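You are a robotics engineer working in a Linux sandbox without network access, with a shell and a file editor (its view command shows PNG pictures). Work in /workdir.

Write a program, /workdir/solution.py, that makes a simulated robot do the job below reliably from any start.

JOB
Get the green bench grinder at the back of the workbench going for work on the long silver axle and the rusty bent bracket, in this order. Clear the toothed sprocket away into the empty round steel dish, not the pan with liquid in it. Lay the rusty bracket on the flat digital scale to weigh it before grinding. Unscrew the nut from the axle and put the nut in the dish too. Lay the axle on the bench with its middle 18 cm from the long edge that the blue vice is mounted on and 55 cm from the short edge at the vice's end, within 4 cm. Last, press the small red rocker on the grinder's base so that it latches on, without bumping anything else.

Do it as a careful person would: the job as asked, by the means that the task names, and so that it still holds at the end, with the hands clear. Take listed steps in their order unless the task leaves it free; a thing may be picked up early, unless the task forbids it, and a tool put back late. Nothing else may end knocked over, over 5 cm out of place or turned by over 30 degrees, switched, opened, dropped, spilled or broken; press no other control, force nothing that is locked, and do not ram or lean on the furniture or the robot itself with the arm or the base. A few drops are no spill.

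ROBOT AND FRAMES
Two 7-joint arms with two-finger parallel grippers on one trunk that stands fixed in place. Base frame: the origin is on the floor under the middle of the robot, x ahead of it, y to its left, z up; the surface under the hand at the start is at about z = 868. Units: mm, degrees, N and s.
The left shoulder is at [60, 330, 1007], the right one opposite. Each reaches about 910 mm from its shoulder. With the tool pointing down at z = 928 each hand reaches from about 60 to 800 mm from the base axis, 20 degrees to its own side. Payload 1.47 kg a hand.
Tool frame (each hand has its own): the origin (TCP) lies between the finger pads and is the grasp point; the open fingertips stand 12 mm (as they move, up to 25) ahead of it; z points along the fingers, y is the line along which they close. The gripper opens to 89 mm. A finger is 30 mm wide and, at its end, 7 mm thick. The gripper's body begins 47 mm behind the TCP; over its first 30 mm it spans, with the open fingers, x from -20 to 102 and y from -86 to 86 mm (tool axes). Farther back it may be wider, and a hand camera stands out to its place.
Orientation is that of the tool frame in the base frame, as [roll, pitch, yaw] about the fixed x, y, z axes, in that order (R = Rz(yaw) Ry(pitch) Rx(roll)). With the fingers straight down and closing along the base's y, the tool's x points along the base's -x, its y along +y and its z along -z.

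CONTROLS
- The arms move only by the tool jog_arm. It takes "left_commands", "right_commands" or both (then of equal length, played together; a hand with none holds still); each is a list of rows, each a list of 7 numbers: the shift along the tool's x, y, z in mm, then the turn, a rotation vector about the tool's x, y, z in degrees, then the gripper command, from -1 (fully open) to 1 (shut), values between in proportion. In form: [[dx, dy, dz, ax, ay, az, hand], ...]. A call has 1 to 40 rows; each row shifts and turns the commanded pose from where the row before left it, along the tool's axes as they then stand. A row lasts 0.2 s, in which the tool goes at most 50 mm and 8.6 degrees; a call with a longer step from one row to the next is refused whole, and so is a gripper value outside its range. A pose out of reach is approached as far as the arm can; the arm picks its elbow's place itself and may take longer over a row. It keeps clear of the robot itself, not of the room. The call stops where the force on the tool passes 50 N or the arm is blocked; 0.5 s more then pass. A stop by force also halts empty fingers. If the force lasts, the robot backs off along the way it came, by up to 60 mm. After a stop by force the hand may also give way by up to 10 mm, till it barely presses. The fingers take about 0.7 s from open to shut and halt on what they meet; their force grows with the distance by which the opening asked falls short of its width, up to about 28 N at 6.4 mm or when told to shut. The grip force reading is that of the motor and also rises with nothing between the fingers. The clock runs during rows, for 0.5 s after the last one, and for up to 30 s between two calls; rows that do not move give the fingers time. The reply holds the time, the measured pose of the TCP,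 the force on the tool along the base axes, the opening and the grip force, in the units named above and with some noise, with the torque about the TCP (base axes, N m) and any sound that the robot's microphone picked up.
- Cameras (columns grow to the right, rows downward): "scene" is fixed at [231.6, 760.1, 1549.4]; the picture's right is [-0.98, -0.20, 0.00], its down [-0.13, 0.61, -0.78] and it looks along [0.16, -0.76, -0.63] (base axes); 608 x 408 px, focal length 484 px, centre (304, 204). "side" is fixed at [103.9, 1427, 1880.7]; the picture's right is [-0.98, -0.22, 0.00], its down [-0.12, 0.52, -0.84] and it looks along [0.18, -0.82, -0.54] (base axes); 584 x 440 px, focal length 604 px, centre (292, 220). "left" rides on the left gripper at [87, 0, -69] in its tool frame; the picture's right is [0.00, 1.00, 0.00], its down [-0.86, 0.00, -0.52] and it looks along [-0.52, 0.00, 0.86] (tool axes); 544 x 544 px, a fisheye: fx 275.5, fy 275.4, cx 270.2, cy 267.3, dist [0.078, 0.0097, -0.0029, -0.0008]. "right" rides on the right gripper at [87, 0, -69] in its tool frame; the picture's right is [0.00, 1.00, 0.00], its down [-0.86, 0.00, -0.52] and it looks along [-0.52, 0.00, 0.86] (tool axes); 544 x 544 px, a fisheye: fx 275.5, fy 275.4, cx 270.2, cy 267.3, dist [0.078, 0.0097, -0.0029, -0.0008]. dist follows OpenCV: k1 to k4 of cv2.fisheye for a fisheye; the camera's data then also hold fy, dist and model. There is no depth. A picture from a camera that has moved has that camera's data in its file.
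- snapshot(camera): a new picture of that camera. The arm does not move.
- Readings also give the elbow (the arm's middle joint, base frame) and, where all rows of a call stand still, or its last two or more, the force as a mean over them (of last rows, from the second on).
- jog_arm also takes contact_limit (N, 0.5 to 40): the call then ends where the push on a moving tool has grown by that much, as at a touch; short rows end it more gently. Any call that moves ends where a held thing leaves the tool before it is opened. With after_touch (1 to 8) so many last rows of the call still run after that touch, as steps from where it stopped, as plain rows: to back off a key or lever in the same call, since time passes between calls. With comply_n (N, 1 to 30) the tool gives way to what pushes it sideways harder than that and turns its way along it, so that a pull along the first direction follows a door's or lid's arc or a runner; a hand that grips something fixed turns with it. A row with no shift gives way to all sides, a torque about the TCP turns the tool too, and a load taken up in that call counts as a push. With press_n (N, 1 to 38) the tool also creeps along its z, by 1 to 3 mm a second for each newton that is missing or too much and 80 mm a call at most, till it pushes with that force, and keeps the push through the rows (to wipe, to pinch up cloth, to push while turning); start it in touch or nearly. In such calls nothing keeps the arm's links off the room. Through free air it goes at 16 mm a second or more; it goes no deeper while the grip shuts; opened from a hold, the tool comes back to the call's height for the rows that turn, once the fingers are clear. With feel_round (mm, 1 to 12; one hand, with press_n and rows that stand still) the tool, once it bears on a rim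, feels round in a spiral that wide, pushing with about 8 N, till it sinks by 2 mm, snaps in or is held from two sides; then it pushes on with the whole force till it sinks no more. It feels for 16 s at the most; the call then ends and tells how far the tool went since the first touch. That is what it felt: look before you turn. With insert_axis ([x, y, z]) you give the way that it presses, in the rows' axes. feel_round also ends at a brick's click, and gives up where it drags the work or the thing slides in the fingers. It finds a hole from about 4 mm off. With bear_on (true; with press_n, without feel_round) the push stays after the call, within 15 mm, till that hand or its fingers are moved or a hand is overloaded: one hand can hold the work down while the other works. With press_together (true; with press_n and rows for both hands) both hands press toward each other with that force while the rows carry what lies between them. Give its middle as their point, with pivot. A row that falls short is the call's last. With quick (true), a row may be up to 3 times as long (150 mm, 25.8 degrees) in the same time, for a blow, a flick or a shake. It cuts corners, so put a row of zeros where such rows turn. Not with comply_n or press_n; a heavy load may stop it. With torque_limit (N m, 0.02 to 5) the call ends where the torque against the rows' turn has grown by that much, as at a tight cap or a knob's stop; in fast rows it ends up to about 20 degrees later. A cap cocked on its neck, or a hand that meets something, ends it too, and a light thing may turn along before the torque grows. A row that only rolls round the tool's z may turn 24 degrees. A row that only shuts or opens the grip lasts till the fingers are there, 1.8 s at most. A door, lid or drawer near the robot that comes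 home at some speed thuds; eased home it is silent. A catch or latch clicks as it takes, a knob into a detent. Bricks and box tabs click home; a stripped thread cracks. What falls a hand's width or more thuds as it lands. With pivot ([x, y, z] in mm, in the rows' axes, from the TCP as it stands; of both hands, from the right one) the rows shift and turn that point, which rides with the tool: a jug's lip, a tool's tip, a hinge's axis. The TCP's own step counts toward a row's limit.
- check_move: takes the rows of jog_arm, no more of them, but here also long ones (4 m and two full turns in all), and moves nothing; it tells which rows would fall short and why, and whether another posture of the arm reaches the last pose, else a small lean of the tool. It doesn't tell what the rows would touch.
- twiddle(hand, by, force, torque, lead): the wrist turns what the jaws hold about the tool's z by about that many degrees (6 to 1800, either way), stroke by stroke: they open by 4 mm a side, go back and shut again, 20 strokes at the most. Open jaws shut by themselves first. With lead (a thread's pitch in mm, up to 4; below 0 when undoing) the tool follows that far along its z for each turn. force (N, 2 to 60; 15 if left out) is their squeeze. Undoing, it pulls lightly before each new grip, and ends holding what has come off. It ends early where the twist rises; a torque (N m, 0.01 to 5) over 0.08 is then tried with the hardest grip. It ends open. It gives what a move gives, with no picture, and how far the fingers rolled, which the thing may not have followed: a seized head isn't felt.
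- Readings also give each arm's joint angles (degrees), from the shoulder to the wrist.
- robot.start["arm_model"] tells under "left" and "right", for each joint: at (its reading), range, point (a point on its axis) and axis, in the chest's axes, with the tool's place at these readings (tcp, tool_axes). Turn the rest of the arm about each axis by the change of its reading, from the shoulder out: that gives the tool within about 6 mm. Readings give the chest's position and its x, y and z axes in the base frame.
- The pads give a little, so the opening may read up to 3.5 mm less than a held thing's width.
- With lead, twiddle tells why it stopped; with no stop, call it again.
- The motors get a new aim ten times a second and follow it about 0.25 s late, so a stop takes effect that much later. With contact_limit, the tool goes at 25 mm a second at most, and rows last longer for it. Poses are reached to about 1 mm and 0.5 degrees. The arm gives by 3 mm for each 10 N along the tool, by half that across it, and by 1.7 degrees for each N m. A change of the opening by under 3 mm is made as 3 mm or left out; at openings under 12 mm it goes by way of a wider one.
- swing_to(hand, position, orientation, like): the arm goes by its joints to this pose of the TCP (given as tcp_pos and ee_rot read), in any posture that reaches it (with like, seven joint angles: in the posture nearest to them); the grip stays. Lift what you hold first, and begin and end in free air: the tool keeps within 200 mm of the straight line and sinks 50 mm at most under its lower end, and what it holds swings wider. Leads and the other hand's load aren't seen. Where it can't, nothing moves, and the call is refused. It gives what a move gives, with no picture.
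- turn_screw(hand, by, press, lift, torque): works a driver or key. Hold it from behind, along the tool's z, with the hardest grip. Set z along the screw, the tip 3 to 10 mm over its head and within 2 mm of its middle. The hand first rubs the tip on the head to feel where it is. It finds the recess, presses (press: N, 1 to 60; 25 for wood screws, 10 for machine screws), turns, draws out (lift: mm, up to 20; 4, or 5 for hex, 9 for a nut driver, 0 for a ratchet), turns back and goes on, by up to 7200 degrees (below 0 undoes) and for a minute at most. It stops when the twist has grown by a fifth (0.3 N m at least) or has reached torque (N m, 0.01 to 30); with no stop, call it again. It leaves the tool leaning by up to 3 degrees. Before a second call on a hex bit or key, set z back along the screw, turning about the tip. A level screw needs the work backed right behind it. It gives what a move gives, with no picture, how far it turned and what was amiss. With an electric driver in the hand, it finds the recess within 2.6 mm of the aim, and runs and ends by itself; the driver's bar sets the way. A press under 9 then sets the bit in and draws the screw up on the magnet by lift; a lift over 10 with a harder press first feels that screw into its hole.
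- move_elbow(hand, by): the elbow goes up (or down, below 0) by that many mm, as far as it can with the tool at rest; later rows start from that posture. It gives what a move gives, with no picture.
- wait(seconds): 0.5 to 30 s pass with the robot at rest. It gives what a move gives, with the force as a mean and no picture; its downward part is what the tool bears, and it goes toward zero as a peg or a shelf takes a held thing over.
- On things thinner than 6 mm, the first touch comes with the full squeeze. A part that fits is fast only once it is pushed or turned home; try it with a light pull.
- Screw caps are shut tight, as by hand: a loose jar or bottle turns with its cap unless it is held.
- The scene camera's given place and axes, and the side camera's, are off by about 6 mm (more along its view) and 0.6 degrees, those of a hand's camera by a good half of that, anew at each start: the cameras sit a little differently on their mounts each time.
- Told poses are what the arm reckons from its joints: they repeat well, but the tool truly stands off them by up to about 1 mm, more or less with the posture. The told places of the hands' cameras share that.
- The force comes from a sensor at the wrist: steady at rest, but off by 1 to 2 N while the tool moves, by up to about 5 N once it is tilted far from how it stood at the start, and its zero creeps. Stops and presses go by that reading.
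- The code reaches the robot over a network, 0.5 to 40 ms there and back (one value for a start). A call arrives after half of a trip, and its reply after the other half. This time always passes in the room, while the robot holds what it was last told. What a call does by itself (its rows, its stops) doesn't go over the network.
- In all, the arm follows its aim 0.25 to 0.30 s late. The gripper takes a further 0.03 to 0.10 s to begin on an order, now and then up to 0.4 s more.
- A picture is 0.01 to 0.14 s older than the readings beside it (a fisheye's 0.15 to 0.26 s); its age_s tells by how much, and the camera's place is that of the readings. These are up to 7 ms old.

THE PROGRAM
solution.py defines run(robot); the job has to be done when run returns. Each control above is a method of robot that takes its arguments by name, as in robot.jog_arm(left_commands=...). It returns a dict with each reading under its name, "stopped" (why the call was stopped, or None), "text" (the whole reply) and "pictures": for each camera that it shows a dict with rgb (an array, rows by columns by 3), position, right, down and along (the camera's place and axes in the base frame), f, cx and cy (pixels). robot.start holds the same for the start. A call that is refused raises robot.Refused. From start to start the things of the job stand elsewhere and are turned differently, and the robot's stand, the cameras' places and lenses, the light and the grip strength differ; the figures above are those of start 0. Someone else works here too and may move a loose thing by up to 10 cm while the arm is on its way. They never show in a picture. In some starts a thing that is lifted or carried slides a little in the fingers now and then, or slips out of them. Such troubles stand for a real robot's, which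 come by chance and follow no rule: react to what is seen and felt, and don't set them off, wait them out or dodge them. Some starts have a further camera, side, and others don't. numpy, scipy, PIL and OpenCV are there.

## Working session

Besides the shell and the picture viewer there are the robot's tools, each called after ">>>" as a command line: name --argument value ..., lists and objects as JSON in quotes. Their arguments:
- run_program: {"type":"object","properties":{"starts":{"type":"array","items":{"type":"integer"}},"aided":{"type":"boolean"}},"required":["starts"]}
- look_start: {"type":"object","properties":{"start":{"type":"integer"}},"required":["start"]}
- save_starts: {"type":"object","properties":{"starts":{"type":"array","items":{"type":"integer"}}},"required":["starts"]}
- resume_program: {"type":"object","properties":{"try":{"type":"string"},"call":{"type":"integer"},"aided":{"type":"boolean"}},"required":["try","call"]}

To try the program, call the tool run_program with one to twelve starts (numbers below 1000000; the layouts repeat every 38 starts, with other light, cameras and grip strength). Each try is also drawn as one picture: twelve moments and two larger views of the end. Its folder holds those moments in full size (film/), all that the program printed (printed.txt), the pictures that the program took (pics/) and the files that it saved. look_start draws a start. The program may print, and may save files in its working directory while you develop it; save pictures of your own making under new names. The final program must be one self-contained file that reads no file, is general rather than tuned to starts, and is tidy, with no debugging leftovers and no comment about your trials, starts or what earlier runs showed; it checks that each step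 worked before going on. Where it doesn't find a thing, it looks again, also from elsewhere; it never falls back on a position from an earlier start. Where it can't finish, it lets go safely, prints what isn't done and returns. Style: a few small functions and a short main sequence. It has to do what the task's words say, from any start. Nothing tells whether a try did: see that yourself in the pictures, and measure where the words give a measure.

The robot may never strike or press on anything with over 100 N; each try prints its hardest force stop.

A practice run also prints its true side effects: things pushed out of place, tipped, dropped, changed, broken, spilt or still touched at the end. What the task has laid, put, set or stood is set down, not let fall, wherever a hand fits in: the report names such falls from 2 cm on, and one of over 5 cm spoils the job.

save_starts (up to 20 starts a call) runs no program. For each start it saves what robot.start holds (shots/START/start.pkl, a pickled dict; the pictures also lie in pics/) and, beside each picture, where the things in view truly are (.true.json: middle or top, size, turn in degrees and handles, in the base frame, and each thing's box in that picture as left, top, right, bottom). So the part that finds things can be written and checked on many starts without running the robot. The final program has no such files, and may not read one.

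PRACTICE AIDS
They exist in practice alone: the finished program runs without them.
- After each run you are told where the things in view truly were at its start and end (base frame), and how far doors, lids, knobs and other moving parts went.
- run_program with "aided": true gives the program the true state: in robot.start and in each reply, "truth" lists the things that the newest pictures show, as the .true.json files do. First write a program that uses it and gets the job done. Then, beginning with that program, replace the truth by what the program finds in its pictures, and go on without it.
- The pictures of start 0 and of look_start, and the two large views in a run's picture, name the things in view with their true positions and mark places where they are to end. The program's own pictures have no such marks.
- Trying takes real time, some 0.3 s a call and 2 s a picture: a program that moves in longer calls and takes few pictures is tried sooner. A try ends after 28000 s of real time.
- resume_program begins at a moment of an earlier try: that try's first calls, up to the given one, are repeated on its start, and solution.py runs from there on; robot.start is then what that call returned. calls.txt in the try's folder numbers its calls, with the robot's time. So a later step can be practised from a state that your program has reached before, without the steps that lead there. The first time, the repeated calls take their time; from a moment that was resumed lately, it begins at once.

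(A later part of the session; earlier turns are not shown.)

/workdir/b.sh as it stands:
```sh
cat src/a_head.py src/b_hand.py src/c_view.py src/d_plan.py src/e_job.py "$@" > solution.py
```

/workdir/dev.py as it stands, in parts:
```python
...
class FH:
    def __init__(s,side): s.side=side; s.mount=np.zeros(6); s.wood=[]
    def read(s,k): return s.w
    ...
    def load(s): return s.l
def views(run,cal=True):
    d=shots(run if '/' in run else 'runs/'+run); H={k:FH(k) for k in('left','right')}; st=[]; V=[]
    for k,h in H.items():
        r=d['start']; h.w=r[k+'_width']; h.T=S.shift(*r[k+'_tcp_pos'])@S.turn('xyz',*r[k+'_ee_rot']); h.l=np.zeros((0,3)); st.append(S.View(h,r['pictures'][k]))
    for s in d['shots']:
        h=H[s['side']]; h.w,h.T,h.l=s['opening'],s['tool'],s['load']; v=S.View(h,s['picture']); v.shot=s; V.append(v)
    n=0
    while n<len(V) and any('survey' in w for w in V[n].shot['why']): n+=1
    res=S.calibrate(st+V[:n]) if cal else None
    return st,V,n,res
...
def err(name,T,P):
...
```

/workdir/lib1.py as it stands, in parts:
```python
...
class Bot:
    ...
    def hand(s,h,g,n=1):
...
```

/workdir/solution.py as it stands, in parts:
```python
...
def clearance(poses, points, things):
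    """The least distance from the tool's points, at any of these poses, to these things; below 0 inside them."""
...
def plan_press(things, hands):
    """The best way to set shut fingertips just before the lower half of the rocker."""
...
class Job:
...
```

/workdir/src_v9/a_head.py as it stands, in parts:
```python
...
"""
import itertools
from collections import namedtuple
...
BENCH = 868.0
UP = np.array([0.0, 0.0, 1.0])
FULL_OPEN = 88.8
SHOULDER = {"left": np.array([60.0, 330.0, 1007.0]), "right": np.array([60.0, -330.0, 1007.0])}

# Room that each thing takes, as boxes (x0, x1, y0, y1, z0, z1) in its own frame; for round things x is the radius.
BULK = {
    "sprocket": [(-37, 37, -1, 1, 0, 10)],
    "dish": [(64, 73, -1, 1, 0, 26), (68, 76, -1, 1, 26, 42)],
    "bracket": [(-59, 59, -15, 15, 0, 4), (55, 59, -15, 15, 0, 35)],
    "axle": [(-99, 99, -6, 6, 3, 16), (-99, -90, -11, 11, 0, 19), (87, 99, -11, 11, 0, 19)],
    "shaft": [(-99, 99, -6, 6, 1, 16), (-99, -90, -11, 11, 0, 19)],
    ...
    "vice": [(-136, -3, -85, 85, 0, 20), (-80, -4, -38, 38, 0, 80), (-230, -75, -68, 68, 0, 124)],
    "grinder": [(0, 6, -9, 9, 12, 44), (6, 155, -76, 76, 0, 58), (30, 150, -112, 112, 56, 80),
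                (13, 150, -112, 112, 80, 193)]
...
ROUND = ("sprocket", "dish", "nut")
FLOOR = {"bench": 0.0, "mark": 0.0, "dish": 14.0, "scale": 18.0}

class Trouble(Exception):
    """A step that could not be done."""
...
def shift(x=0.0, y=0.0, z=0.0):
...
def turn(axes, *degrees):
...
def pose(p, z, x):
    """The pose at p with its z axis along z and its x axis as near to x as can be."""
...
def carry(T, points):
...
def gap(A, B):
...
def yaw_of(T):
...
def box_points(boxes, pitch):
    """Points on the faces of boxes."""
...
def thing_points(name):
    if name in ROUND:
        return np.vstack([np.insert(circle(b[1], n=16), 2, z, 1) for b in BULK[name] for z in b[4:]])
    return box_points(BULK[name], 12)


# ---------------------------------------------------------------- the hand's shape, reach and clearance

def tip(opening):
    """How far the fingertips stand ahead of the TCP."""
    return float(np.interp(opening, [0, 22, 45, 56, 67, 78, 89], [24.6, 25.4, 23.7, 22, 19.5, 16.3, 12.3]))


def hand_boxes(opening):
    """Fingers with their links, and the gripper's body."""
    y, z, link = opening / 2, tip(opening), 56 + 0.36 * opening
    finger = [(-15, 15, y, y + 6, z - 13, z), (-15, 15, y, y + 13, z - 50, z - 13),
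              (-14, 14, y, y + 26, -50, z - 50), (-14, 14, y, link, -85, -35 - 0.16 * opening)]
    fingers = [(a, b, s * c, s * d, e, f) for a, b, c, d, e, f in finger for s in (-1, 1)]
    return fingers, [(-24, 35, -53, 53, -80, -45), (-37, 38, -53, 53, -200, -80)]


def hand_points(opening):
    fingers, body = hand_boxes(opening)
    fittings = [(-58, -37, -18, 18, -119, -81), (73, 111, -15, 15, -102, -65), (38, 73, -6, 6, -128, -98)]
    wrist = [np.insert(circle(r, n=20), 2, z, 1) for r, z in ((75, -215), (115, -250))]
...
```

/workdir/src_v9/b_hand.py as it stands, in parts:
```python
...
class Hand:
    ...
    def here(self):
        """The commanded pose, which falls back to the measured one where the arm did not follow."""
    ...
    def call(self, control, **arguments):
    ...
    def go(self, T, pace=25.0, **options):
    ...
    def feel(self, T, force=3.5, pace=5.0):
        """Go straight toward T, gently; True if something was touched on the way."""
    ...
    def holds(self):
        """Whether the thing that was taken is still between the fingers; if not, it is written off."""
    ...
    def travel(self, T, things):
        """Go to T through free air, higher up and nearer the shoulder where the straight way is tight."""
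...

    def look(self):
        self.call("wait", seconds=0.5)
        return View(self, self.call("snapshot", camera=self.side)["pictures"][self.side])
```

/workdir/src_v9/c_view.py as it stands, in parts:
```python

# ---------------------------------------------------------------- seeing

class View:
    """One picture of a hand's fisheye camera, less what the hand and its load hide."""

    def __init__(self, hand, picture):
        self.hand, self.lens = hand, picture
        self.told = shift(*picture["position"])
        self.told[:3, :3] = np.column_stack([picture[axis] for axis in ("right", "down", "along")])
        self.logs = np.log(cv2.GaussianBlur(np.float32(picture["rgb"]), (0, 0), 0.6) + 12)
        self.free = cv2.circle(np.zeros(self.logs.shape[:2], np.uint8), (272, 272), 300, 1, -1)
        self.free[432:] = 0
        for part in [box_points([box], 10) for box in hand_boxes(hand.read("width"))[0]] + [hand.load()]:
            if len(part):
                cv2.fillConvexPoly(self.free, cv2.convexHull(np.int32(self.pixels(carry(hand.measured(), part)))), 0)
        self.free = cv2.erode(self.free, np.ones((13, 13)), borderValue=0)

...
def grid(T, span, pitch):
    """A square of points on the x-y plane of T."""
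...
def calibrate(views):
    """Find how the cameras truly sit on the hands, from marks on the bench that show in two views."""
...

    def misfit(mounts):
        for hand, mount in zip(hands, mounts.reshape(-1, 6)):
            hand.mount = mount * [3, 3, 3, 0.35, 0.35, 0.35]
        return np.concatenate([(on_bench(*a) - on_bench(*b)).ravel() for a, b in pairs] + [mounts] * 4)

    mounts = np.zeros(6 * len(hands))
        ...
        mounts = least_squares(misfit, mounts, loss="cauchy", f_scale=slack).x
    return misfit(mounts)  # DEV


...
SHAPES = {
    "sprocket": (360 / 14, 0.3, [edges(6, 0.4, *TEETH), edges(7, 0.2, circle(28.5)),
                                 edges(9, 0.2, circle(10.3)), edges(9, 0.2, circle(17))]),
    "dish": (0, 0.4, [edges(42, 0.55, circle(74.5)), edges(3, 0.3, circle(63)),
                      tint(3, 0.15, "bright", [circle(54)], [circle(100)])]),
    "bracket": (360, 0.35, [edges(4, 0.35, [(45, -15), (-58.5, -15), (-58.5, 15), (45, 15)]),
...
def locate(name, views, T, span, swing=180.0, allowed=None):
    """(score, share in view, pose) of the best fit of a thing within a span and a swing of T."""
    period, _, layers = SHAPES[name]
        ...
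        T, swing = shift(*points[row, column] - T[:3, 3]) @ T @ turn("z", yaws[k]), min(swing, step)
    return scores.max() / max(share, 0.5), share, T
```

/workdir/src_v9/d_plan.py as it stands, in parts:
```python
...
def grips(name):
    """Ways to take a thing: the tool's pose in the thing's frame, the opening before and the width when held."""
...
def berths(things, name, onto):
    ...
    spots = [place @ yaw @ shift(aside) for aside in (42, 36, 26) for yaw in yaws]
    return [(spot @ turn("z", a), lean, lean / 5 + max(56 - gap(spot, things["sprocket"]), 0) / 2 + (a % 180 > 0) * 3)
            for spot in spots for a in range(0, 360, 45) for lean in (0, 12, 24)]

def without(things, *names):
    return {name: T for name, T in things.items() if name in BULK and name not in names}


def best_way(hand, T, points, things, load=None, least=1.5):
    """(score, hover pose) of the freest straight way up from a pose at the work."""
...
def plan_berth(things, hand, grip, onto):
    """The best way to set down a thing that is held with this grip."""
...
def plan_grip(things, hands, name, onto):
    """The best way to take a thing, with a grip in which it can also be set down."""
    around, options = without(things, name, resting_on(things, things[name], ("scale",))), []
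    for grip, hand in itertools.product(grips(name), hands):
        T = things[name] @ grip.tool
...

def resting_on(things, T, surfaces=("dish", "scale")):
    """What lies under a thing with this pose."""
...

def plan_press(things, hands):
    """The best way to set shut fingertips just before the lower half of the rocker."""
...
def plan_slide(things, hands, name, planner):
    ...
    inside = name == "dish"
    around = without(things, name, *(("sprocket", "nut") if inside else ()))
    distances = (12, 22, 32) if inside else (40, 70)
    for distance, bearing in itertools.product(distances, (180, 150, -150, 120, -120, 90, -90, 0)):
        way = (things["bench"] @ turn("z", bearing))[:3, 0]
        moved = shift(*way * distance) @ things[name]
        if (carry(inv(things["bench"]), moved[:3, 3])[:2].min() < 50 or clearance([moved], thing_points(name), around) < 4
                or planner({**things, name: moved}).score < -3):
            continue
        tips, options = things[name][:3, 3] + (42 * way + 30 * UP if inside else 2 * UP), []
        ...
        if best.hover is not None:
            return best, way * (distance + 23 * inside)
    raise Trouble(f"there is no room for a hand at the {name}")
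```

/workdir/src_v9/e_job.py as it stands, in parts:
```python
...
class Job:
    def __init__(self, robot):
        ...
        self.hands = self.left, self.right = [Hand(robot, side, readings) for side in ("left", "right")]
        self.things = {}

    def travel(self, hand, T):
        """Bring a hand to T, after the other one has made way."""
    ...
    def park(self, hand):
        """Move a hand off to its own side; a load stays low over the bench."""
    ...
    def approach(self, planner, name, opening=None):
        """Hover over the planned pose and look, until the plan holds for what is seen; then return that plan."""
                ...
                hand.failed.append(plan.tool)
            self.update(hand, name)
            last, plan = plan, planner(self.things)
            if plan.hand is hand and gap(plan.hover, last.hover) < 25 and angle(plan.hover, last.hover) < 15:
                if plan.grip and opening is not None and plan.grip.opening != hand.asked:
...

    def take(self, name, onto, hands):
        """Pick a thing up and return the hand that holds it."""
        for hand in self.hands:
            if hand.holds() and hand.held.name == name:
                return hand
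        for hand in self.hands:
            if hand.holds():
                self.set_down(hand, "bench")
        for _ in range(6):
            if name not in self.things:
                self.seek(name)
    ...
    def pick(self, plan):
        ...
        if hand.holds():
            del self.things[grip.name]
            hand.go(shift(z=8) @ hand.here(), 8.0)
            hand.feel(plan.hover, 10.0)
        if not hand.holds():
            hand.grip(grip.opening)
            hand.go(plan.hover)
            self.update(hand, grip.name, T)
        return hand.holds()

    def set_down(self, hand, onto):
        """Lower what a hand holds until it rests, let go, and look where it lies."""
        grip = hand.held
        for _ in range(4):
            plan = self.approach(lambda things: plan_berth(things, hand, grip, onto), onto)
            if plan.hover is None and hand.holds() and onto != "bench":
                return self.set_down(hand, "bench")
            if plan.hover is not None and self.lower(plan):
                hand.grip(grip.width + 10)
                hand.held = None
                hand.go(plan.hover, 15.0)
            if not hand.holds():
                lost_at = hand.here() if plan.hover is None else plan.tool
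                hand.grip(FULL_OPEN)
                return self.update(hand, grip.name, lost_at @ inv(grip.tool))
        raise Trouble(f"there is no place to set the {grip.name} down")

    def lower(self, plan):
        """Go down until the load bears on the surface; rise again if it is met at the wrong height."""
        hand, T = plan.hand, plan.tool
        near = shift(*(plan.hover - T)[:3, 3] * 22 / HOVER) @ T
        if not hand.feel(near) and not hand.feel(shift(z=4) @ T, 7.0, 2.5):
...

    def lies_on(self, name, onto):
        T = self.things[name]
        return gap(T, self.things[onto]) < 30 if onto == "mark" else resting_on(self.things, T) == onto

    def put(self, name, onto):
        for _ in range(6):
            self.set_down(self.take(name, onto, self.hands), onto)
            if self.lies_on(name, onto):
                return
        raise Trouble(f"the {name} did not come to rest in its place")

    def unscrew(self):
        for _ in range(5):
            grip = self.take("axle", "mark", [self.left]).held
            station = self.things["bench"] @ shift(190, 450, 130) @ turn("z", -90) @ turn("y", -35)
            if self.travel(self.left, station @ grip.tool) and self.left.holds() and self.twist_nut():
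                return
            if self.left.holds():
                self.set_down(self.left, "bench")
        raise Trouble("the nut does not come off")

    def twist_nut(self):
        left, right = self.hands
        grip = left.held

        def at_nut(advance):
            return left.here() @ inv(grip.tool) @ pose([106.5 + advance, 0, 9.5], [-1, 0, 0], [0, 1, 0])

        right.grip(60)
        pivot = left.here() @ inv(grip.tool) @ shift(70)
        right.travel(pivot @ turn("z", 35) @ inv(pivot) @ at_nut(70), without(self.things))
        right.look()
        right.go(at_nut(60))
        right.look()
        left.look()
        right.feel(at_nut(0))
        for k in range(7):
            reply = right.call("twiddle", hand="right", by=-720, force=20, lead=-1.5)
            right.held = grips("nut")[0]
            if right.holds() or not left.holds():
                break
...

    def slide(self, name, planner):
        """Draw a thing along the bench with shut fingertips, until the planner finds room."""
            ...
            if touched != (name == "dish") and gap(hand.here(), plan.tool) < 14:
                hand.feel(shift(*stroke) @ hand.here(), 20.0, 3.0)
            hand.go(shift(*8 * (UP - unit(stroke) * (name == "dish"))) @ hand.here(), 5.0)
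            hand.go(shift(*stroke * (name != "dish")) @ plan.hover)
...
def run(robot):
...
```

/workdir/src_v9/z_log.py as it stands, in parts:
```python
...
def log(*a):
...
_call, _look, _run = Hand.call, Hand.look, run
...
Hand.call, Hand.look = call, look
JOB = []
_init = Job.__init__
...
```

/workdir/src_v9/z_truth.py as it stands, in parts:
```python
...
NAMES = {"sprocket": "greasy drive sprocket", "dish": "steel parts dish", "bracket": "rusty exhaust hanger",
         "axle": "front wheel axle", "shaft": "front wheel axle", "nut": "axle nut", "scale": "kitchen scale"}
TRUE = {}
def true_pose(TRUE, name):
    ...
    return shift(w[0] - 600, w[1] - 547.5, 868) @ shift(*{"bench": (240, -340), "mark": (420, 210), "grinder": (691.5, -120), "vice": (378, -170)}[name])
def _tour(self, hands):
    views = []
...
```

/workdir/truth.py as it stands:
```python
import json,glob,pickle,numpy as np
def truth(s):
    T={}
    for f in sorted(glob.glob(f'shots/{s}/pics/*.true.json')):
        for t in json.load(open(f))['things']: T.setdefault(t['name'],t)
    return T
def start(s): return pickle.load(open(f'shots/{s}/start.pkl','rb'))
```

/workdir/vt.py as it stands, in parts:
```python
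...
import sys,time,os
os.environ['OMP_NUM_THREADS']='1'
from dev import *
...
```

```bash
cd /workdir && python - <<'E'
import re
def sub(f,a,b,n=1):
    s=open(f).read(); assert s.count(a)>=1,(f,a); open(f,'w').write(s.replace(a,b) if n==0 else s.replace(a,b,n))
A,B,C,D,J=[f'src/{n}.py' for n in('a_head','b_hand','c_view','d_plan','e_job')]
sub(A,"""# Room that each thing takes, as boxes (x0, x1, y0, y1, z0, z1) in its own frame; for round things x is the radius.
""","""# Room that each thing takes, as boxes (x0, x1, y0, y1, z0, z1) in its own frame, its foot first.
# For round things x is the radius.
""")
sub(A,"[(0, 6, -9, 9, 12, 44), (6, 155, -76, 76, 0, 58),","[(6, 155, -76, 76, 0, 58), (0, 6, -9, 9, 12, 44),")
sub(A,'''FLOOR = {''','''LOOSE = ("scale", "dish", "sprocket", "bracket", "axle", "shaft", "nut")
FLOOR = {''')
sub(A,'''    return box_points(BULK[name], 12)
''','''    return box_points(BULK[name], 12)


def without(things, *names):
    return {name: T for name, T in things.items() if name in BULK and name not in names}


def floor_at(things, points):
    """How high over the bench a thing would lie at these points; -1 off the bench or inside another thing."""
    floor = (carry(inv(things["bench"]), points)[..., :2] > 0).all(-1) - 1.0
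    for name in sorted(without(things, "bench"), key=lambda name: name not in FLOOR):
        x, y, _ = np.moveaxis(carry(inv(things[name]), points), -1, 0)
        x0, x1, y0, y1 = np.add(BULK[name][0][:4], [8, -8, 8, -8])
        inside = np.hypot(x, y) < x1 if name in ROUND else (x0 < x) & (x < x1) & (y0 < y) & (y < y1)
        floor = np.where(inside, FLOOR.get(name, -1), floor)
    return floor


def lying(T):
    """The nearest pose that lies flat on the bench."""
    return shift(*T[:2, 3], BENCH) @ turn("z", yaw_of(T))
''')
sub(D,'''def without(things, *names):
    return {name: T for name, T in things.items() if name in BULK and name not in names}


''','')
s=open(D).read(); i=s.index('def resting_on'); j=s.index('def plan_press'); open(D,'w').write(s[:i]+s[j:])
sub(D,'''    around, options = without(things, name, resting_on(things, things[name], ("scale",))), []
''','''    on_scale = things[name][2, 3] > BENCH + FLOOR["scale"] - 2
    around, options = without(things, name, "scale" if on_scale else name), []
''')
sub(D,"max(56 - gap(spot, things[\"sprocket\"]), 0) / 2","max(53 - gap(spot, things[\"sprocket\"]), 0)")
sub(D,"(12, 22, 32) if inside","(14, 26, 38) if inside")
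sub(D,"distance + 23 * inside","distance + 20 * inside")
sub(C,"    return misfit(mounts)  # DEV\n","    misfit(mounts)\n")
sub(C,'''    def __init__(self, hand, picture):
''','''    def __init__(self, hand, picture, hidden=()):
''')
sub(C,"+ [hand.load()]:","+ [hidden]:")
sub(B,'''    def look(self):
        self.call("wait", seconds=0.5)
        return View(self, self.call("snapshot", camera=self.side)["pictures"][self.side])''','''    def look(self, at_load=False):
        self.call("wait", seconds=0.5)
        picture = self.call("snapshot", camera=self.side)["pictures"][self.side]
        return View(self, picture, () if at_load else self.load())''')
sub(C,'''    """(score, share in view, pose) of the best fit of a thing within a span and a swing of T."""''','''    """The best fit of a thing's shape within a span and a swing of T, on the x-y plane of T."""''')
sub(C,"    return scores.max() / max(share, 0.5), share, T\n",'''    return Fit(scores.max() / max(share, 0.5) / SHAPES[name][1], share, T)


def search(name, views, things, T, span, swing=180.0):
    """The best fit of a thing within a span and a swing of T, on the bench or on what else it may lie."""
    small = name in ("sprocket", "bracket", "nut")
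    around = without(things, name) if small else {"bench": things["bench"]}
    fits = [Fit(0.0, 0.0, T)]
    for floor in {0.0, FLOOR["dish"], FLOOR["scale"]} & set(floor_at(around, grid(T, span, min(span, 20))).flat):
        fits.append(locate(name, views, shift(z=floor) @ lying(T), span, swing, lambda p: floor_at(around, p) == floor))
    return max(fits, key=lambda fit: fit.score * max(fit.share, 0.5))


def follow_up(name, view, things, T):
    """The fit of a thing that was last known at T: there, unless it shows clearly better some way off."""
    shape = "shaft" if name == "axle" else name
    near, far = (search(shape, [view], without(things, name) | {"bench": things["bench"]}, T, span, 75) for span in (9, 130))
    return near if near.score * near.share > 0.8 * far.score * far.share else far
''')
sub(C,'''# ---------------------------------------------------------------- seeing
''','''# ---------------------------------------------------------------- seeing

Fit = namedtuple("Fit", "score share pose")  # A score over 1 counts as seen; share is the part that is in view.

''')
for n,v in dict(sprocket=.27,dish=.42,bracket=.42,axle=.53,shaft=.5,nut=.5,scale=.5,vice=.42,grinder=.5,bench=.5).items():
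    s=open(C).read(); s,k=re.subn(r'("%s": \([^,]+), [0-9.]+,'%n,r'\1, %s,'%v,s); assert k==1; open(C,'w').write(s)
sub('dev.py','v=S.View(h,s[\'picture\'])','v=S.View(h,s[\'picture\'],h.l)')
E
cat > vu.py <<'E'
"""vu.py runs... : offline check of follow_up on the looks after the survey"""
import sys,time,os
os.environ['OMP_NUM_THREADS']='1'
from dev import *
from multiprocessing import Pool
cv2.setNumThreads(1)
np.set_printoptions(precision=1,suppress=True,linewidth=170)
runs=[r for p in sys.argv[1:] for r in sorted(glob.glob('runs/'+p))]
def one(run):
    st,V,n,res=views(run); R=[]; rng=np.random.default_rng(1)
    for i,v in enumerate(V):
        sh=v.shot
        if i<n or 'unscrew' in sh['why'][:2]: continue
        held=[g[0] for T,g in sh['tools'].values() if g]; TR=sh['truth']
        off=np.linalg.norm(np.subtract(TR['axle nut']['centre'],TR['front wheel axle']['centre']))
        bare=abs(off-92.5)>4 or TR['axle nut']['tilt']<45
        names=[k for k in S.LOOSE+('grinder',) if not(k in held or (k in('axle','shaft') and ({'axle','shaft'}&set(held) or (k=='shaft')!=bare)) or (k=='nut' and not bare))]
        things={k:S.true_pose(TR,k) for k in names+['bench','vice']}
        for name in names:
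            P=things[name]; d=np.linalg.norm((P-sh['tool'])[:2,3])
            if d>300: continue
            for moved in (0,1):
                a=rng.uniform(0,6.3); r=rng.uniform(25,100) if moved else 3
                T=S.shift(r*np.cos(a),r*np.sin(a))@P@S.turn('z',rng.uniform(-30,30)*moved+rng.uniform(-2,2)); t=time.time()
                f=S.follow_up(name,v,things,T)
                R.append((name,run[5:],i,sh['why'][1],moved,d,f.score,f.share,err(name,f.pose,P),time.time()-t))
    return R
R=[r for x in Pool(2).map(one,runs,1) for r in x]
pickle.dump(R,open('/tmp/vu.pkl','wb'))
E
cat > vv.py <<'E'
import pickle,sys,numpy as np
np.set_printoptions(precision=1,suppress=True,linewidth=170)
R=pickle.load(open('/tmp/vu.pkl','rb'))
for name in dict.fromkeys(r[0] for r in R):
    Q=[r for r in R if r[0]==name]; e=lambda r:np.linalg.norm(r[8][:2]); near=lambda r:r[5]<(120 if name=='grinder' else 95)
    T=[r for r in Q if near(r)]; E=np.array([r[8] for r in T if e(r)<10])
    print(name,'target n',len(T),'good',len(E),'score pct0/10/50',np.percentile([100*r[6] for r in T],[0,10,50]),'share min %.2f'%min(r[7] for r in T),'mean',E.mean(0),'sd',E.std(0),'max',abs(E).max(0),'t %.1f'%np.mean([r[9] for r in Q]))
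    for r in [r for r in T if e(r)>5 or r[6]<1.15][:6]: print('   T',*r[1:5],'d %.0f  %.2f sh %.2f'%r[5:8],r[8])
    O=[r for r in Q if not near(r)]; A=[r for r in O if r[6]>1 and r[7]>0.85]
    print('   others n',len(O),'accepted',len(A),'wrong',sum(e(r)>12 for r in A))
    for r in sorted([r for r in O if e(r)>12 and r[6]>.85 and r[7]>.5],key=lambda r:-r[6])[:5]: print('   O',*r[1:5],'d %.0f  %.2f sh %.2f'%r[5:8],r[8])
E
sh b.sh src/z_truth.py && time timeout 570 python vu.py '009*' && python vv.py
```

```text
sprocket target n 48 good 48 score pct0/10/50 [155.  169.3 198. ] share min 0.79 mean [0.2 0.2 0.2] sd [1.3 1.2 1.1] max [2.7 3.6 3.3] t 0.6
   others n 72 accepted 9 wrong 1
   O 009_start1 13 set_down 1 d 138  1.03 sh 0.86 [-51.6 165.6   8.5]
   O 009_start23 14 approach 1 d 203  0.95 sh 1.00 [ 95.  134.3  -2.4]
   O 009_start10 14 approach 1 d 202  0.92 sh 1.00 [ 92.  132.7  -7.1]
   O 009_start23 11 approach 1 d 187  0.91 sh 1.00 [112.7 120.1   1.1]
   O 009_start23 20 approach 1 d 225  0.87 sh 0.99 [101.5 128.3  -7. ]
axle target n 12 good 12 score pct0/10/50 [156.2 159.5 165.9] share min 1.00 mean [ 0.2 -0.9  0.2] sd [1.3 2.2 0.6] max [3. 4. 1.] t 0.6
   others n 34 accepted 18 wrong 5
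   O 009_start2 9 set_down 1 d 200  1.24 sh 1.00 [-15.1  -0.7   1.2]
   O 009_start23 10 set_down 1 d 200  1.23 sh 1.00 [-16.8  -0.9   0.3]
   O 009_start5 10 set_down 0 d 201  1.22 sh 1.00 [-15.8   1.7  -0.5]
   O 009_start5 10 set_down 1 d 201  1.20 sh 1.00 [-15.5   1.5  -0.8]
   O 009_start10 10 set_down 1 d 201  1.17 sh 1.00 [-17.   -0.8   0.4]
scale target n 24 good 24 score pct0/10/50 [160.8 166.8 178.3] share min 0.43 mean [-0.8 -0.9  0.1] sd [1.  0.8 0.4] max [2.4 2.  0.8] t 1.0
   others n 90 accepted 0 wrong 0
dish target n 46 good 46 score pct0/10/50 [139.2 153.6 167. ] share min 0.63 mean [0.9 0.2 0. ] sd [1.2 1.3 0. ] max [4.7 2.7 0. ] t 0.1
   others n 68 accepted 6 wrong 0
bracket target n 24 good 24 score pct0/10/50 [156.1 165.4 174.7] share min 0.63 mean [-0.2 -0.3  0.1] sd [1.7 1.5 0.8] max [4.7 2.8 2.3] t 1.7
   others n 82 accepted 30 wrong 0
grinder target n 22 good 21 score pct0/10/50 [115.8 129.5 155.9] share min 0.57 mean [-2.   1.6  0. ] sd [4.1 1.7 3.4] max [8.4 3.6 6.8] t 1.2
   T 009_start1 22 approach 0 d 31  1.49 sh 0.90 [-8.1  2.4 -6.5]
   T 009_start1 22 approach 1 d 31  1.51 sh 0.89 [-8.2  2.6 -6.2]
   T 009_start10 22 approach 0 d 31  1.57 sh 0.87 [-8.4 -0.9  6.5]
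   T 009_start10 22 approach 1 d 31  1.53 sh 0.88 [-6.5  3.6 -4.6]
   T 009_start23 22 approach 1 d 31  1.16 sh 0.96 [12.4 -1.5  3.7]
   T 009_start5 25 approach 0 d 31  1.54 sh 0.87 [-8.4  2.2  6.6]
   others n 38 accepted 0 wrong 0
   O 009_start2 18 set_down 0 d 289  1.34 sh 0.51 [ -9.8   9.3 -26.3]
   O 009_start2 17 approach 0 d 289  1.29 sh 0.54 [ -9.3  13.7 -23.4]
   O 009_start2 18 set_down 1 d 289  1.22 sh 0.52 [-14.3  12.7 -59.4]
nut target n 12 good 12 score pct0/10/50 [117.5 118.6 149.9] share min 1.00 mean [ 0.1 -1.5 13.5] sd [ 1.9  1.7 23. ] max [ 3.6  4.6 29.5] t 0.2
   others n 24 accepted 2 wrong 2
   O 009_start23 20 approach 0 d 190  1.03 sh 1.00 [121.7  89.6 -16.6]
   O 009_start23 21 set_down 0 d 190  1.02 sh 1.00 [121.3  87.3  15.7]
   O 009_start23 21 set_down 1 d 190  1.00 sh 1.00 [121.3  87.3  -4.2]
   O 009_start10 20 approach 1 d 199  0.99 sh 1.00 [126.7  92.9   5.8]
shaft target n 12 good 12 score pct0/10/50 [145.5 148.7 163. ] share min 1.00 mean [ 0.4  0.1 -0.3] sd [1.2 1.2 0.4] max [2.8 2.4 0.9] t 0.6
   others n 0 accepted 0 wrong 0
real	4m20.377s
user	8m14.329s
sys	0m0.815s
```

```bash
cd /workdir && python - <<'E'
def sub(f,a,b,n=1):
    s=open(f).read(); assert s.count(a)>=1,(f,a); open(f,'w').write(s.replace(a,b) if n==0 else s.replace(a,b,n))
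A,B,C,D,J=[f'src/{n}.py' for n in('a_head','b_hand','c_view','d_plan','e_job')]
sub(C,'''    near, far = (search(shape, [view], without(things, name) | {"bench": things["bench"]}, T, span, 75) for span in (9, 130))
''','''    near, far = (search(shape, [view], without(things, name), T, span, 75) for span in (9, 130))
''')
sub(J,'''        self.things = {}

''','''        self.first_views = [View(hand, robot.start["pictures"][hand.side]) for hand in self.hands]
        self.things = {}

    def tour(self, aside=0):
        """Views of the whole bench, taken by the hands that are free."""
        views = []
        for hand in [hand for hand in (self.right, self.left) if not hand.holds()] or [self.right]:
            out = np.sign(SHOULDER[hand.side][1])
            for p, z, x in (([360, 70 + 290 * out, 1150], [0.45, 0, -1], [1, 0, 0]),
                            ([600, 30 + 230 * out, 1170], [0.45, 0, -1], [1, 0, 0]),
                            ([520, 10 + 60 * out, 1150], [0.45, 0, -1], [1, 0, 0]),
                            ([440, 20 + 120 * out, 1130], -UP, [0.2, -out, 0])):
                self.travel(hand, shift(abs(aside), aside) @ pose(p, z, x))
                views.append(hand.look())
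        return views

    def survey(self):
        views = self.tour()
        calibrate(self.first_views + views)
        for name in ("vice", "bench", "grinder", "scale", "dish", "sprocket", "bracket", "axle"):
            views = self.seek(name, views)
        self.things["mark"] = self.things["bench"] @ shift(180, 550)

    def seek(self, name, views=None):
        """Find a thing anywhere on the bench, looking again from elsewhere if need be; return the views."""
        for aside in (0, 45, -45):
            views = views or self.tour(aside)
            if name == "vice":
                fit = locate(name, views, shift(480, 0, BENCH), 420, 20)
            elif name == "bench":
                fit = locate(name, views, self.things["vice"] @ VICE_TO_CORNER, 70, 15)
            else:
                middle = self.things["bench"] @ shift(260, 400)
                fit = search(name, views, self.things, middle, 400, 20 if name == "grinder" else 180)
            if fit.score > 1:
                self.things[name] = fit.pose
                return views
            views = None
        raise Trouble(f"the {name} is nowhere to be seen")

    def update(self, hand, target):
        """Look, and correct the places of the loose things near the hand; False if the target isn't seen."""
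        view, seen = hand.look(), target not in LOOSE
        for name in LOOSE:
            T = self.things.get(name)
            if T is not None and (name == target or norm((T - hand.here())[:2, 3]) < 260):
                fit = follow_up(name, view, self.things, T)
                if name == target and fit.score > 1:
                    self.things[name], seen = fit.pose, True
                elif fit.score > 1.35 and fit.share > 0.85 and gap(fit.pose, T) > 8:
                    self.things[name] = fit.pose
        return seen

''')
sub(A,'LOOSE = (','VICE_TO_CORNER = (-138, -170)\nLOOSE = (')
sub(J,'@ VICE_TO_CORNER','@ shift(*VICE_TO_CORNER)')
sub(J,'''            self.update(hand, name)
            last, plan = plan, planner(self.things)
            if plan.hand is hand and''','''            seen = self.update(hand, name)
            if not seen:
                self.seek(name)
            last, plan = plan, planner(self.things)
            if seen and plan.hand is hand and''')
sub(J,'''            del self.things[grip.name]
            hand.go(shift(z=8) @ hand.here(), 8.0)
            hand.feel(plan.hover, 10.0)
        if not hand.holds():
            hand.grip(grip.opening)
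            hand.go(plan.hover)
            self.update(hand, grip.name, T)
        return hand.holds()
''','''            hand.go(shift(z=8) @ hand.here(), 8.0)
            hand.feel(plan.hover, 10.0)
        if hand.holds():
            del self.things[grip.name]
            return True
        hand.grip(grip.opening)
        hand.go(plan.hover)
        if not self.update(hand, grip.name):
            del self.things[grip.name]
        return False
''')
s=open(J).read(); i=s.index('    def set_down'); j=s.index('    def lower')
s=s[:i]+'''    def set_down(self, hand, onto):
        """Lower what a hand holds until it rests, let go, and look where it lies."""
        grip = hand.held
        for _ in range(4):
            plan = self.approach(lambda things: plan_berth(things, hand, grip, onto), onto)
            if plan.hover is None and hand.holds() and onto != "bench":
                return self.set_down(hand, "bench")
            landed = plan.hover is not None and self.lower(plan)
            if landed or not hand.holds():
                self.things[grip.name] = shift(z=FLOOR[onto] * landed) @ lying(hand.here() @ inv(grip.tool))
                hand.held = None
                if plan.hover is not None:
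                    hand.grip(grip.width + 10)
                    hand.go(plan.hover, 15.0)
                hand.grip(FULL_OPEN)
                if not self.update(hand, grip.name) and not landed:
                    del self.things[grip.name]
                return
        raise Trouble(f"there is no place to set the {grip.name} down")

'''+s[j:]
i=s.index('    def lies_on'); j=s.index('    def slide')
s=s[:i]+'''    def lies_on(self, name, onto):
        if name not in self.things:
            return False
        if onto == "mark":
            return gap(self.things[name], self.things[onto]) < 30
        under = {key: self.things[key] for key in ("bench", onto)}
        return np.mean(floor_at(under, carry(self.things[name], thing_points(name))) == FLOOR[onto]) > 0.7

    def put(self, name, onto):
        for _ in range(6):
            if name not in self.things and not self.holder(name):
                self.empty_hands()
                self.seek(name)
            if self.lies_on(name, onto):
                return
            self.set_down(self.holder(name) or self.take(name, onto, self.hands), onto)
        raise Trouble(f"the {name} did not come to rest in its place")

    def unscrew(self):
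        for _ in range(5):
            grip = self.take("axle", "mark", [self.left]).held
            station = self.things["bench"] @ shift(190, 450, 130) @ turn("z", -90) @ turn("y", -35)
            if self.travel(self.left, station @ grip.tool) and self.left.holds() and self.twist_nut():
                return
            self.empty_hands()
            self.things.pop("axle", None)
        raise Trouble("the nut does not come off")

    def reseat(self, hand):
        """Look how far the axle has slid along itself in the fingers."""
        grip = hand.held
        fit = locate("shaft", [hand.look(at_load=True)], hand.here() @ inv(grip.tool), 30, 0)
        if fit.score > 1:
            slid = carry(grip.tool @ inv(hand.here()), fit.pose[:3, 3])[0]
            hand.held = grip._replace(tool=shift(-slid) @ grip.tool)

    def twist_nut(self):
        """Turn the nut with the right hand while the left one holds the axle; True once it is off."""
        left, right = self.hands
        self.reseat(left)
        axle = left.here() @ inv(left.held.tool)

        def at_nut(advance):
            return axle @ pose([106.5 + advance, 0, 9.5], [-1, 0, 0], [0, 1, 0])

        right.grip(60)
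        came_off = False
        if right.travel(at_nut(60), without(self.things)) and left.holds():
            for advance in range(0, 21, 3):
                right.feel(at_nut(advance))
                reply = right.call("twiddle", hand="right", by=-720, force=20, lead=-1.5)
                came_off = "come off" in reply["text"]
                if came_off or not left.holds():
                    break
        if came_off:
            right.asked, right.held = 0, grips("nut")[0]
            left.held = left.held and left.held._replace(name="shaft")
        right.feel(right.here() @ shift(z=-45))
        return came_off

'''+s[j:]
open(J,'w').write(s)
sub(J,'''        for hand in self.hands:
            if hand.holds() and hand.held.name == name:
                return hand
        for hand in self.hands:
            if hand.holds():
                self.set_down(hand, "bench")
        for _ in range(6):
''','''        self.empty_hands()
        for _ in range(6):
''')
sub(J,'''    def take(self''','''    def holder(self, name):
        return next((hand for hand in self.hands if hand.holds() and hand.held.name == name), None)

    def empty_hands(self):
        for hand in self.hands:
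            if hand.holds():
                self.set_down(hand, "bench")

    def take(self''')
sub(J,'''                hand.feel(shift(*stroke) @ hand.here(), 20.0, 3.0)
''','''                hand.go(shift(*stroke) @ hand.here(), 2.5, **({"press_n": 6} if touched else {"contact_limit": 20}))
''')
sub(J,'''        for hand in self.hands:
            if hand.holds():
                self.set_down(hand, "bench")
        for hand in self.hands:
            self.park(hand)
''','''        with contextlib.suppress(Trouble):
            self.empty_hands()
        for hand in self.hands:
            self.park(hand)
''')
sub(A,'import itertools','import contextlib\nimport itertools')
# dev log
s=open('src/z_log.py').read()
s=s.replace('''def look(self):
    v = _look(self)''','''def look(self, **k):
    v = _look(self, **k)''')
s=s.replace('''JOB = []''','''def _wrap(fn, depth):
    def w(name, *a, **k):
        f = fn(name, *a, **k)
        if inspect.stack()[1].function in depth:
            log("     fit", name, "%.2f sh %.2f" % f[:2], f.pose[:3, 3].round(1), "%.1f" % yaw_of(f.pose))
        return f
    return w
locate, search, follow_up = _wrap(locate, ("seek", "reseat")), _wrap(search, ("seek",)), _wrap(follow_up, ("update",))
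JOB = []''')
open('src/z_log.py','w').write(s)
s=open('src/z_truth.py').read(); open('src/z_true.py','w').write(s[:s.index('def _tour')])
E
sh b.sh src/z_true.py && python plan_test.py 0 1 2 5 8 10 23 29 37
```

```text
0 | spr l o89 w72 l0 s8 b4 l0 | bra l o34 w4 l0 s6 b10 l0 | axl l o45 w12 l0 s7 b9 l0 | nut r b-1 l0 | press 3.1r | 6.6s
1 | spr l o89 w72 l0 s8 b-4 l16 | bra r o34 w4 l32 s3 b10 l32 | axl l o45 w12 l0 s7 b9 l0 | nut r b-10 l0 | press 1.8r | 7.1s
2 | spr l o89 w72 l0 s7 b4 l0 | bra r o50 w30 l22 s-4 b10 l22 | axl l o45 w12 l0 s7 b9 l0 | nut r b-0 l0 | press 2.1r | 5.8s
5 | spr l o89 w72 l0 s8 b4 l0 | slide right 6 [-40.   0.   0.] [ 0.5  0.2 -0.8] [-0.1  1.   0.2] | bra r o34 w4 l42 s2 b10 l42 | axl l o45 w12 l0 s7 b9 l0 | nut r b-0 l0 | press 3.1r | 10.2sTraceback (most recent call last):
  File "/workdir/plan_test.py", line 23, in <module>
    p,st=S.plan_slide(j.things,j.hands,'dish',lambda t:S.plan_press(t,j.hands)); out.append(f'slide {p.hand.side} {p.score:.0f} {st.round()}')
         ~~~~~~~~~~~~^^^^^^^^^^^^^^^^^^^^^^^^^^^^^^^^^^^^^^^^^^^^^^^^^^^^^^^^^^
  File "/workdir/solution.py", line 673, in plan_slide
    raise Trouble(f"there is no room for a hand at the {name}")
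solution.Trouble: there is no room for a hand at the dish
```

```bash
cd /workdir && cat > /tmp/d8.py <<'E'
import sys; sys.path.insert(0,'/workdir')
from truth import *
import solution as S, itertools, numpy as np
class R: pass
for s in map(int,sys.argv[1:]):
    r=R(); r.start=start(s); j=S.Job(r); T={**truth(s)}
    for n in ("bench","mark","grinder","vice","scale","dish"): j.things[n]=S.true_pose(T,n)
    print(s,'dish in grinder frame',S.carry(S.inv(j.things['grinder']),j.things['dish'][:3,3]), 'grinder',j.things['grinder'][:3,3])
    around=S.without(j.things,'dish')
    for d in (0,26,38,44):
        o=[]
        for b in (180,165,-165,150,-150,135,-135,120,-120,90,-90):
            m=S.shift(*d*S.turn('z',b)[:3,0])@j.things['dish']
            o.append('%d: c%.0f p%.1f'%(b,S.clearance([m],S.thing_points('dish'),around),S.plan_press({**j.things,'dish':m},j.hands).score))
        print(d,*o,sep=' | ')
E
python /tmp/d8.py 8
```

```text
8 dish in grinder frame [-94.5   5.5   0. ] grinder [ 691.5 -120.5  868. ]
0 | 180: c20 p-inf | 165: c20 p-inf | -165: c20 p-inf | 150: c20 p-inf | -150: c20 p-inf | 135: c20 p-inf | -135: c20 p-inf | 120: c20 p-inf | -120: c20 p-inf | 90: c20 p-inf | -90: c20 p-inf
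26 | 180: c46 p-inf | 165: c46 p-inf | -165: c44 p-inf | 150: c43 p-inf | -150: c42 p-inf | 135: c39 p-inf | -135: c38 p-inf | 120: c34 p-inf | -120: c32 p-inf | 90: c21 p-inf | -90: c19 p-inf
38 | 180: c58 p2.7 | 165: c58 p2.7 | -165: c56 p2.7 | 150: c53 p1.0 | -150: c52 p-1.3 | 135: c45 p-3.7 | -135: c46 p-inf | 120: c37 p-inf | -120: c39 p-inf | 90: c22 p-inf | -90: c23 p-inf
44 | 180: c64 p3.1 | 165: c63 p3.1 | -165: c62 p3.1 | 150: c54 p2.7 | -150: c57 p2.7 | 135: c43 p1.0 | -135: c49 p-0.5 | 120: c34 p-3.2 | -120: c39 p-inf | 90: c22 p-inf | -90: c25 p-inf
```

```bash
cd /workdir && cat > /tmp/dd.py <<'E'
import sys; sys.path.insert(0,'/workdir')
from truth import *
import solution as S, itertools, numpy as np
class R: pass
for s in range(38):
    r=R(); r.start=start(s); j=S.Job(r); T={**truth(s)}
    for n in ("bench","mark","grinder","vice","dish"): j.things[n]=S.true_pose(T,n)
    p=S.plan_press(j.things,j.hands)
    print(s,S.carry(S.inv(j.things['grinder']),j.things['dish'][:3,3])[:2].round(), j.things['grinder'][:2,3].round(),'%.1f'%p.score, p.hand and (p.hand.side,p.tool[:3,2].round(2)))
E
python /tmp/dd.py
```

```text
0 [-272.  108.] [ 692. -120.] 3.1 ('right', array([ 0.44,  0.  , -0.9 ]))
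1 [-144.   68.] [ 842. -170.] 1.8 ('right', array([ 0.43, -0.09, -0.9 ]))
2 [-274.  110.] [ 842. -170.] 2.1 ('right', array([ 0.44,  0.  , -0.9 ]))
3 [-312.  120.] [ 842. -170.] 2.1 ('right', array([ 0.44,  0.  , -0.9 ]))
4 [-230. -112.] [ 692. -120.] 3.1 ('right', array([ 0.44,  0.  , -0.9 ]))
5 [-312.  120.] [ 692. -120.] 3.1 ('right', array([ 0.44,  0.  , -0.9 ]))
6 [-214.   26.] [ 692. -120.] 2.7 ('right', array([ 0.37,  0.  , -0.93]))
7 [-264.  100.] [ 692. -120.] 3.1 ('right', array([ 0.44,  0.  , -0.9 ]))
8 [-94.   6.] [ 692. -120.] -inf None
9 [-312.  120.] [692. -70.] 2.7 ('right', array([ 0.44,  0.  , -0.9 ]))
10 [-312.  120.] [692. -70.] 2.7 ('right', array([ 0.44,  0.  , -0.9 ]))
11 [-290.  102.] [ 692. -120.] 3.1 ('right', array([ 0.44,  0.  , -0.9 ]))
12 [-312.  120.] [ 842. -170.] 2.1 ('right', array([ 0.44,  0.  , -0.9 ]))
13 [-312.  120.] [692. -70.] 2.7 ('right', array([ 0.44,  0.  , -0.9 ]))
14 [-208.   26.] [692. -70.] 2.3 ('right', array([ 0.37,  0.  , -0.93]))
15 [-162.   86.] [ 692. -120.] 2.7 ('right', array([ 0.37,  0.  , -0.93]))
16 [-312.  120.] [692. -70.] 2.7 ('right', array([ 0.44,  0.  , -0.9 ]))
17 [-212.  -76.] [ 692. -120.] 2.7 ('right', array([ 0.37,  0.  , -0.93]))
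18 [-296.  108.] [ 842. -170.] 2.1 ('right', array([ 0.44,  0.  , -0.9 ]))
19 [-312.  120.] [ 842. -170.] 2.2 ('right', array([ 0.44,  0.  , -0.9 ]))
20 [-312.  120.] [ 692. -120.] 3.1 ('right', array([ 0.44,  0.  , -0.9 ]))
21 [-158.   66.] [692. -70.] 2.3 ('right', array([ 0.37,  0.  , -0.93]))
22 [-130.   52.] [ 692. -120.] 2.7 ('right', array([ 0.37,  0.  , -0.93]))
23 [-312.  120.] [ 692. -120.] 3.1 ('right', array([ 0.44,  0.  , -0.9 ]))
24 [-238.  -94.] [ 692. -120.] 3.1 ('right', array([ 0.44,  0.  , -0.9 ]))
25 [-312.  120.] [ 692. -120.] 3.1 ('right', array([ 0.44,  0.  , -0.9 ]))
26 [-312.  120.] [ 692. -120.] 3.1 ('right', array([ 0.44,  0.  , -0.9 ]))
27 [-290.   98.] [742. -70.] 2.7 ('right', array([ 0.44,  0.  , -0.9 ]))
28 [-312.  120.] [ 842. -170.] 2.1 ('right', array([ 0.44,  0.  , -0.9 ]))
29 [-272.   94.] [ 892. -220.] 1.8 ('right', array([ 0.49, -0.1 , -0.87]))
30 [-132.   82.] [ 642. -120.] 2.7 ('right', array([ 0.37,  0.  , -0.93]))
31 [-312.  120.] [ 642. -120.] 3.2 ('right', array([ 0.44,  0.  , -0.9 ]))
32 [-312.  120.] [ 842. -170.] 2.1 ('right', array([ 0.44,  0.  , -0.9 ]))
33 [-216.  -74.] [742. -70.] 2.3 ('right', array([ 0.37,  0.  , -0.93]))
34 [-136.   92.] [692. -70.] 2.3 ('right', array([ 0.37,  0.  , -0.93]))
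35 [-114.   80.] [ 692. -120.] 2.7 ('right', array([ 0.37,  0.  , -0.93]))
36 [-192.   90.] [742. -70.] 2.5 ('right', array([ 0.44,  0.  , -0.9 ]))
37 [-312.  120.] [ 692. -120.] 3.1 ('right', array([ 0.44,  0.  , -0.9 ]))
```

```bash
cd /workdir && python - <<'E'
def sub(f,a,b,n=1):
    s=open(f).read(); assert s.count(a)>=1,(f,a); open(f,'w').write(s.replace(a,b) if n==0 else s.replace(a,b,n))
A,B,C,D,J=[f'src/{n}.py' for n in('a_head','b_hand','c_view','d_plan','e_job')]
sub(D,'''    around = without(things, name, *(("sprocket", "nut") if inside else ()))
''','''    group = {name, "sprocket", "nut"} & set(things) if inside else {name}
    around = without(things, *group)
''')
sub(D,'''        moved = shift(*way * distance) @ things[name]
        if (carry(inv(things["bench"]), moved[:3, 3])[:2].min() < 50 or clearance([moved], thing_points(name), around) < 4
                or planner({**things, name: moved}).score < -3):
''','''        after = things | {member: shift(*way * distance) @ things[member] for member in group}
        if ((inv(things["bench"]) @ after[name])[:2, 3].min() < 50
                or clearance([after[name]], thing_points(name), around) < 4 or planner(after).score < -3):
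''')
E
sh b.sh src/z_true.py && python plan_test.py 8 10 23 29 37; sh b.sh src/z_log.py; python -c "import solution"
```

```text
8 | spr r o89 w72 l0 s7 b4 l0 | bra l o34 w4 l0 s6 b10 l0 | axl l o45 w12 l0 s7 b9 l0 | nut r b-1 l0 | press -inf | slide right 5 [-58.   0.   0.] | 17.9s
10 | spr l o89 w72 l0 s8 b4 l0 | bra l o44 w30 l0 s1 b10 l0 | axl l o45 w12 l0 s7 b9 l0 | nut r b-0 l0 | press 2.7r | 7.1s
23 | spr l o89 w72 l0 s9 b4 l0 | bra l o34 w4 l0 s6 b10 l0 | axl l o45 w12 l0 s7 b9 l0 | nut r b-0 l0 | press 3.1r | 6.4s
29 | spr l o89 w72 l0 s8 b1 l16 | bra r o34 w4 l32 s2 b10 l32 | axl l o45 w12 l0 s6 b9 l0 | nut r b1 l0 | press 1.8r | 4.0s
37 | spr l o89 w72 l0 s8 b4 l0 | slide right -0 [-40.   0.   0.] [ 0.5  0.3 -0.8] [ 0.1 -1.  -0.3] | bra l o34 w4 l0 s6 b10 l0 | axl l o45 w12 l0 s7 b9 l0 | nut r b-0 l0 | press 3.1r | 17.4s
```

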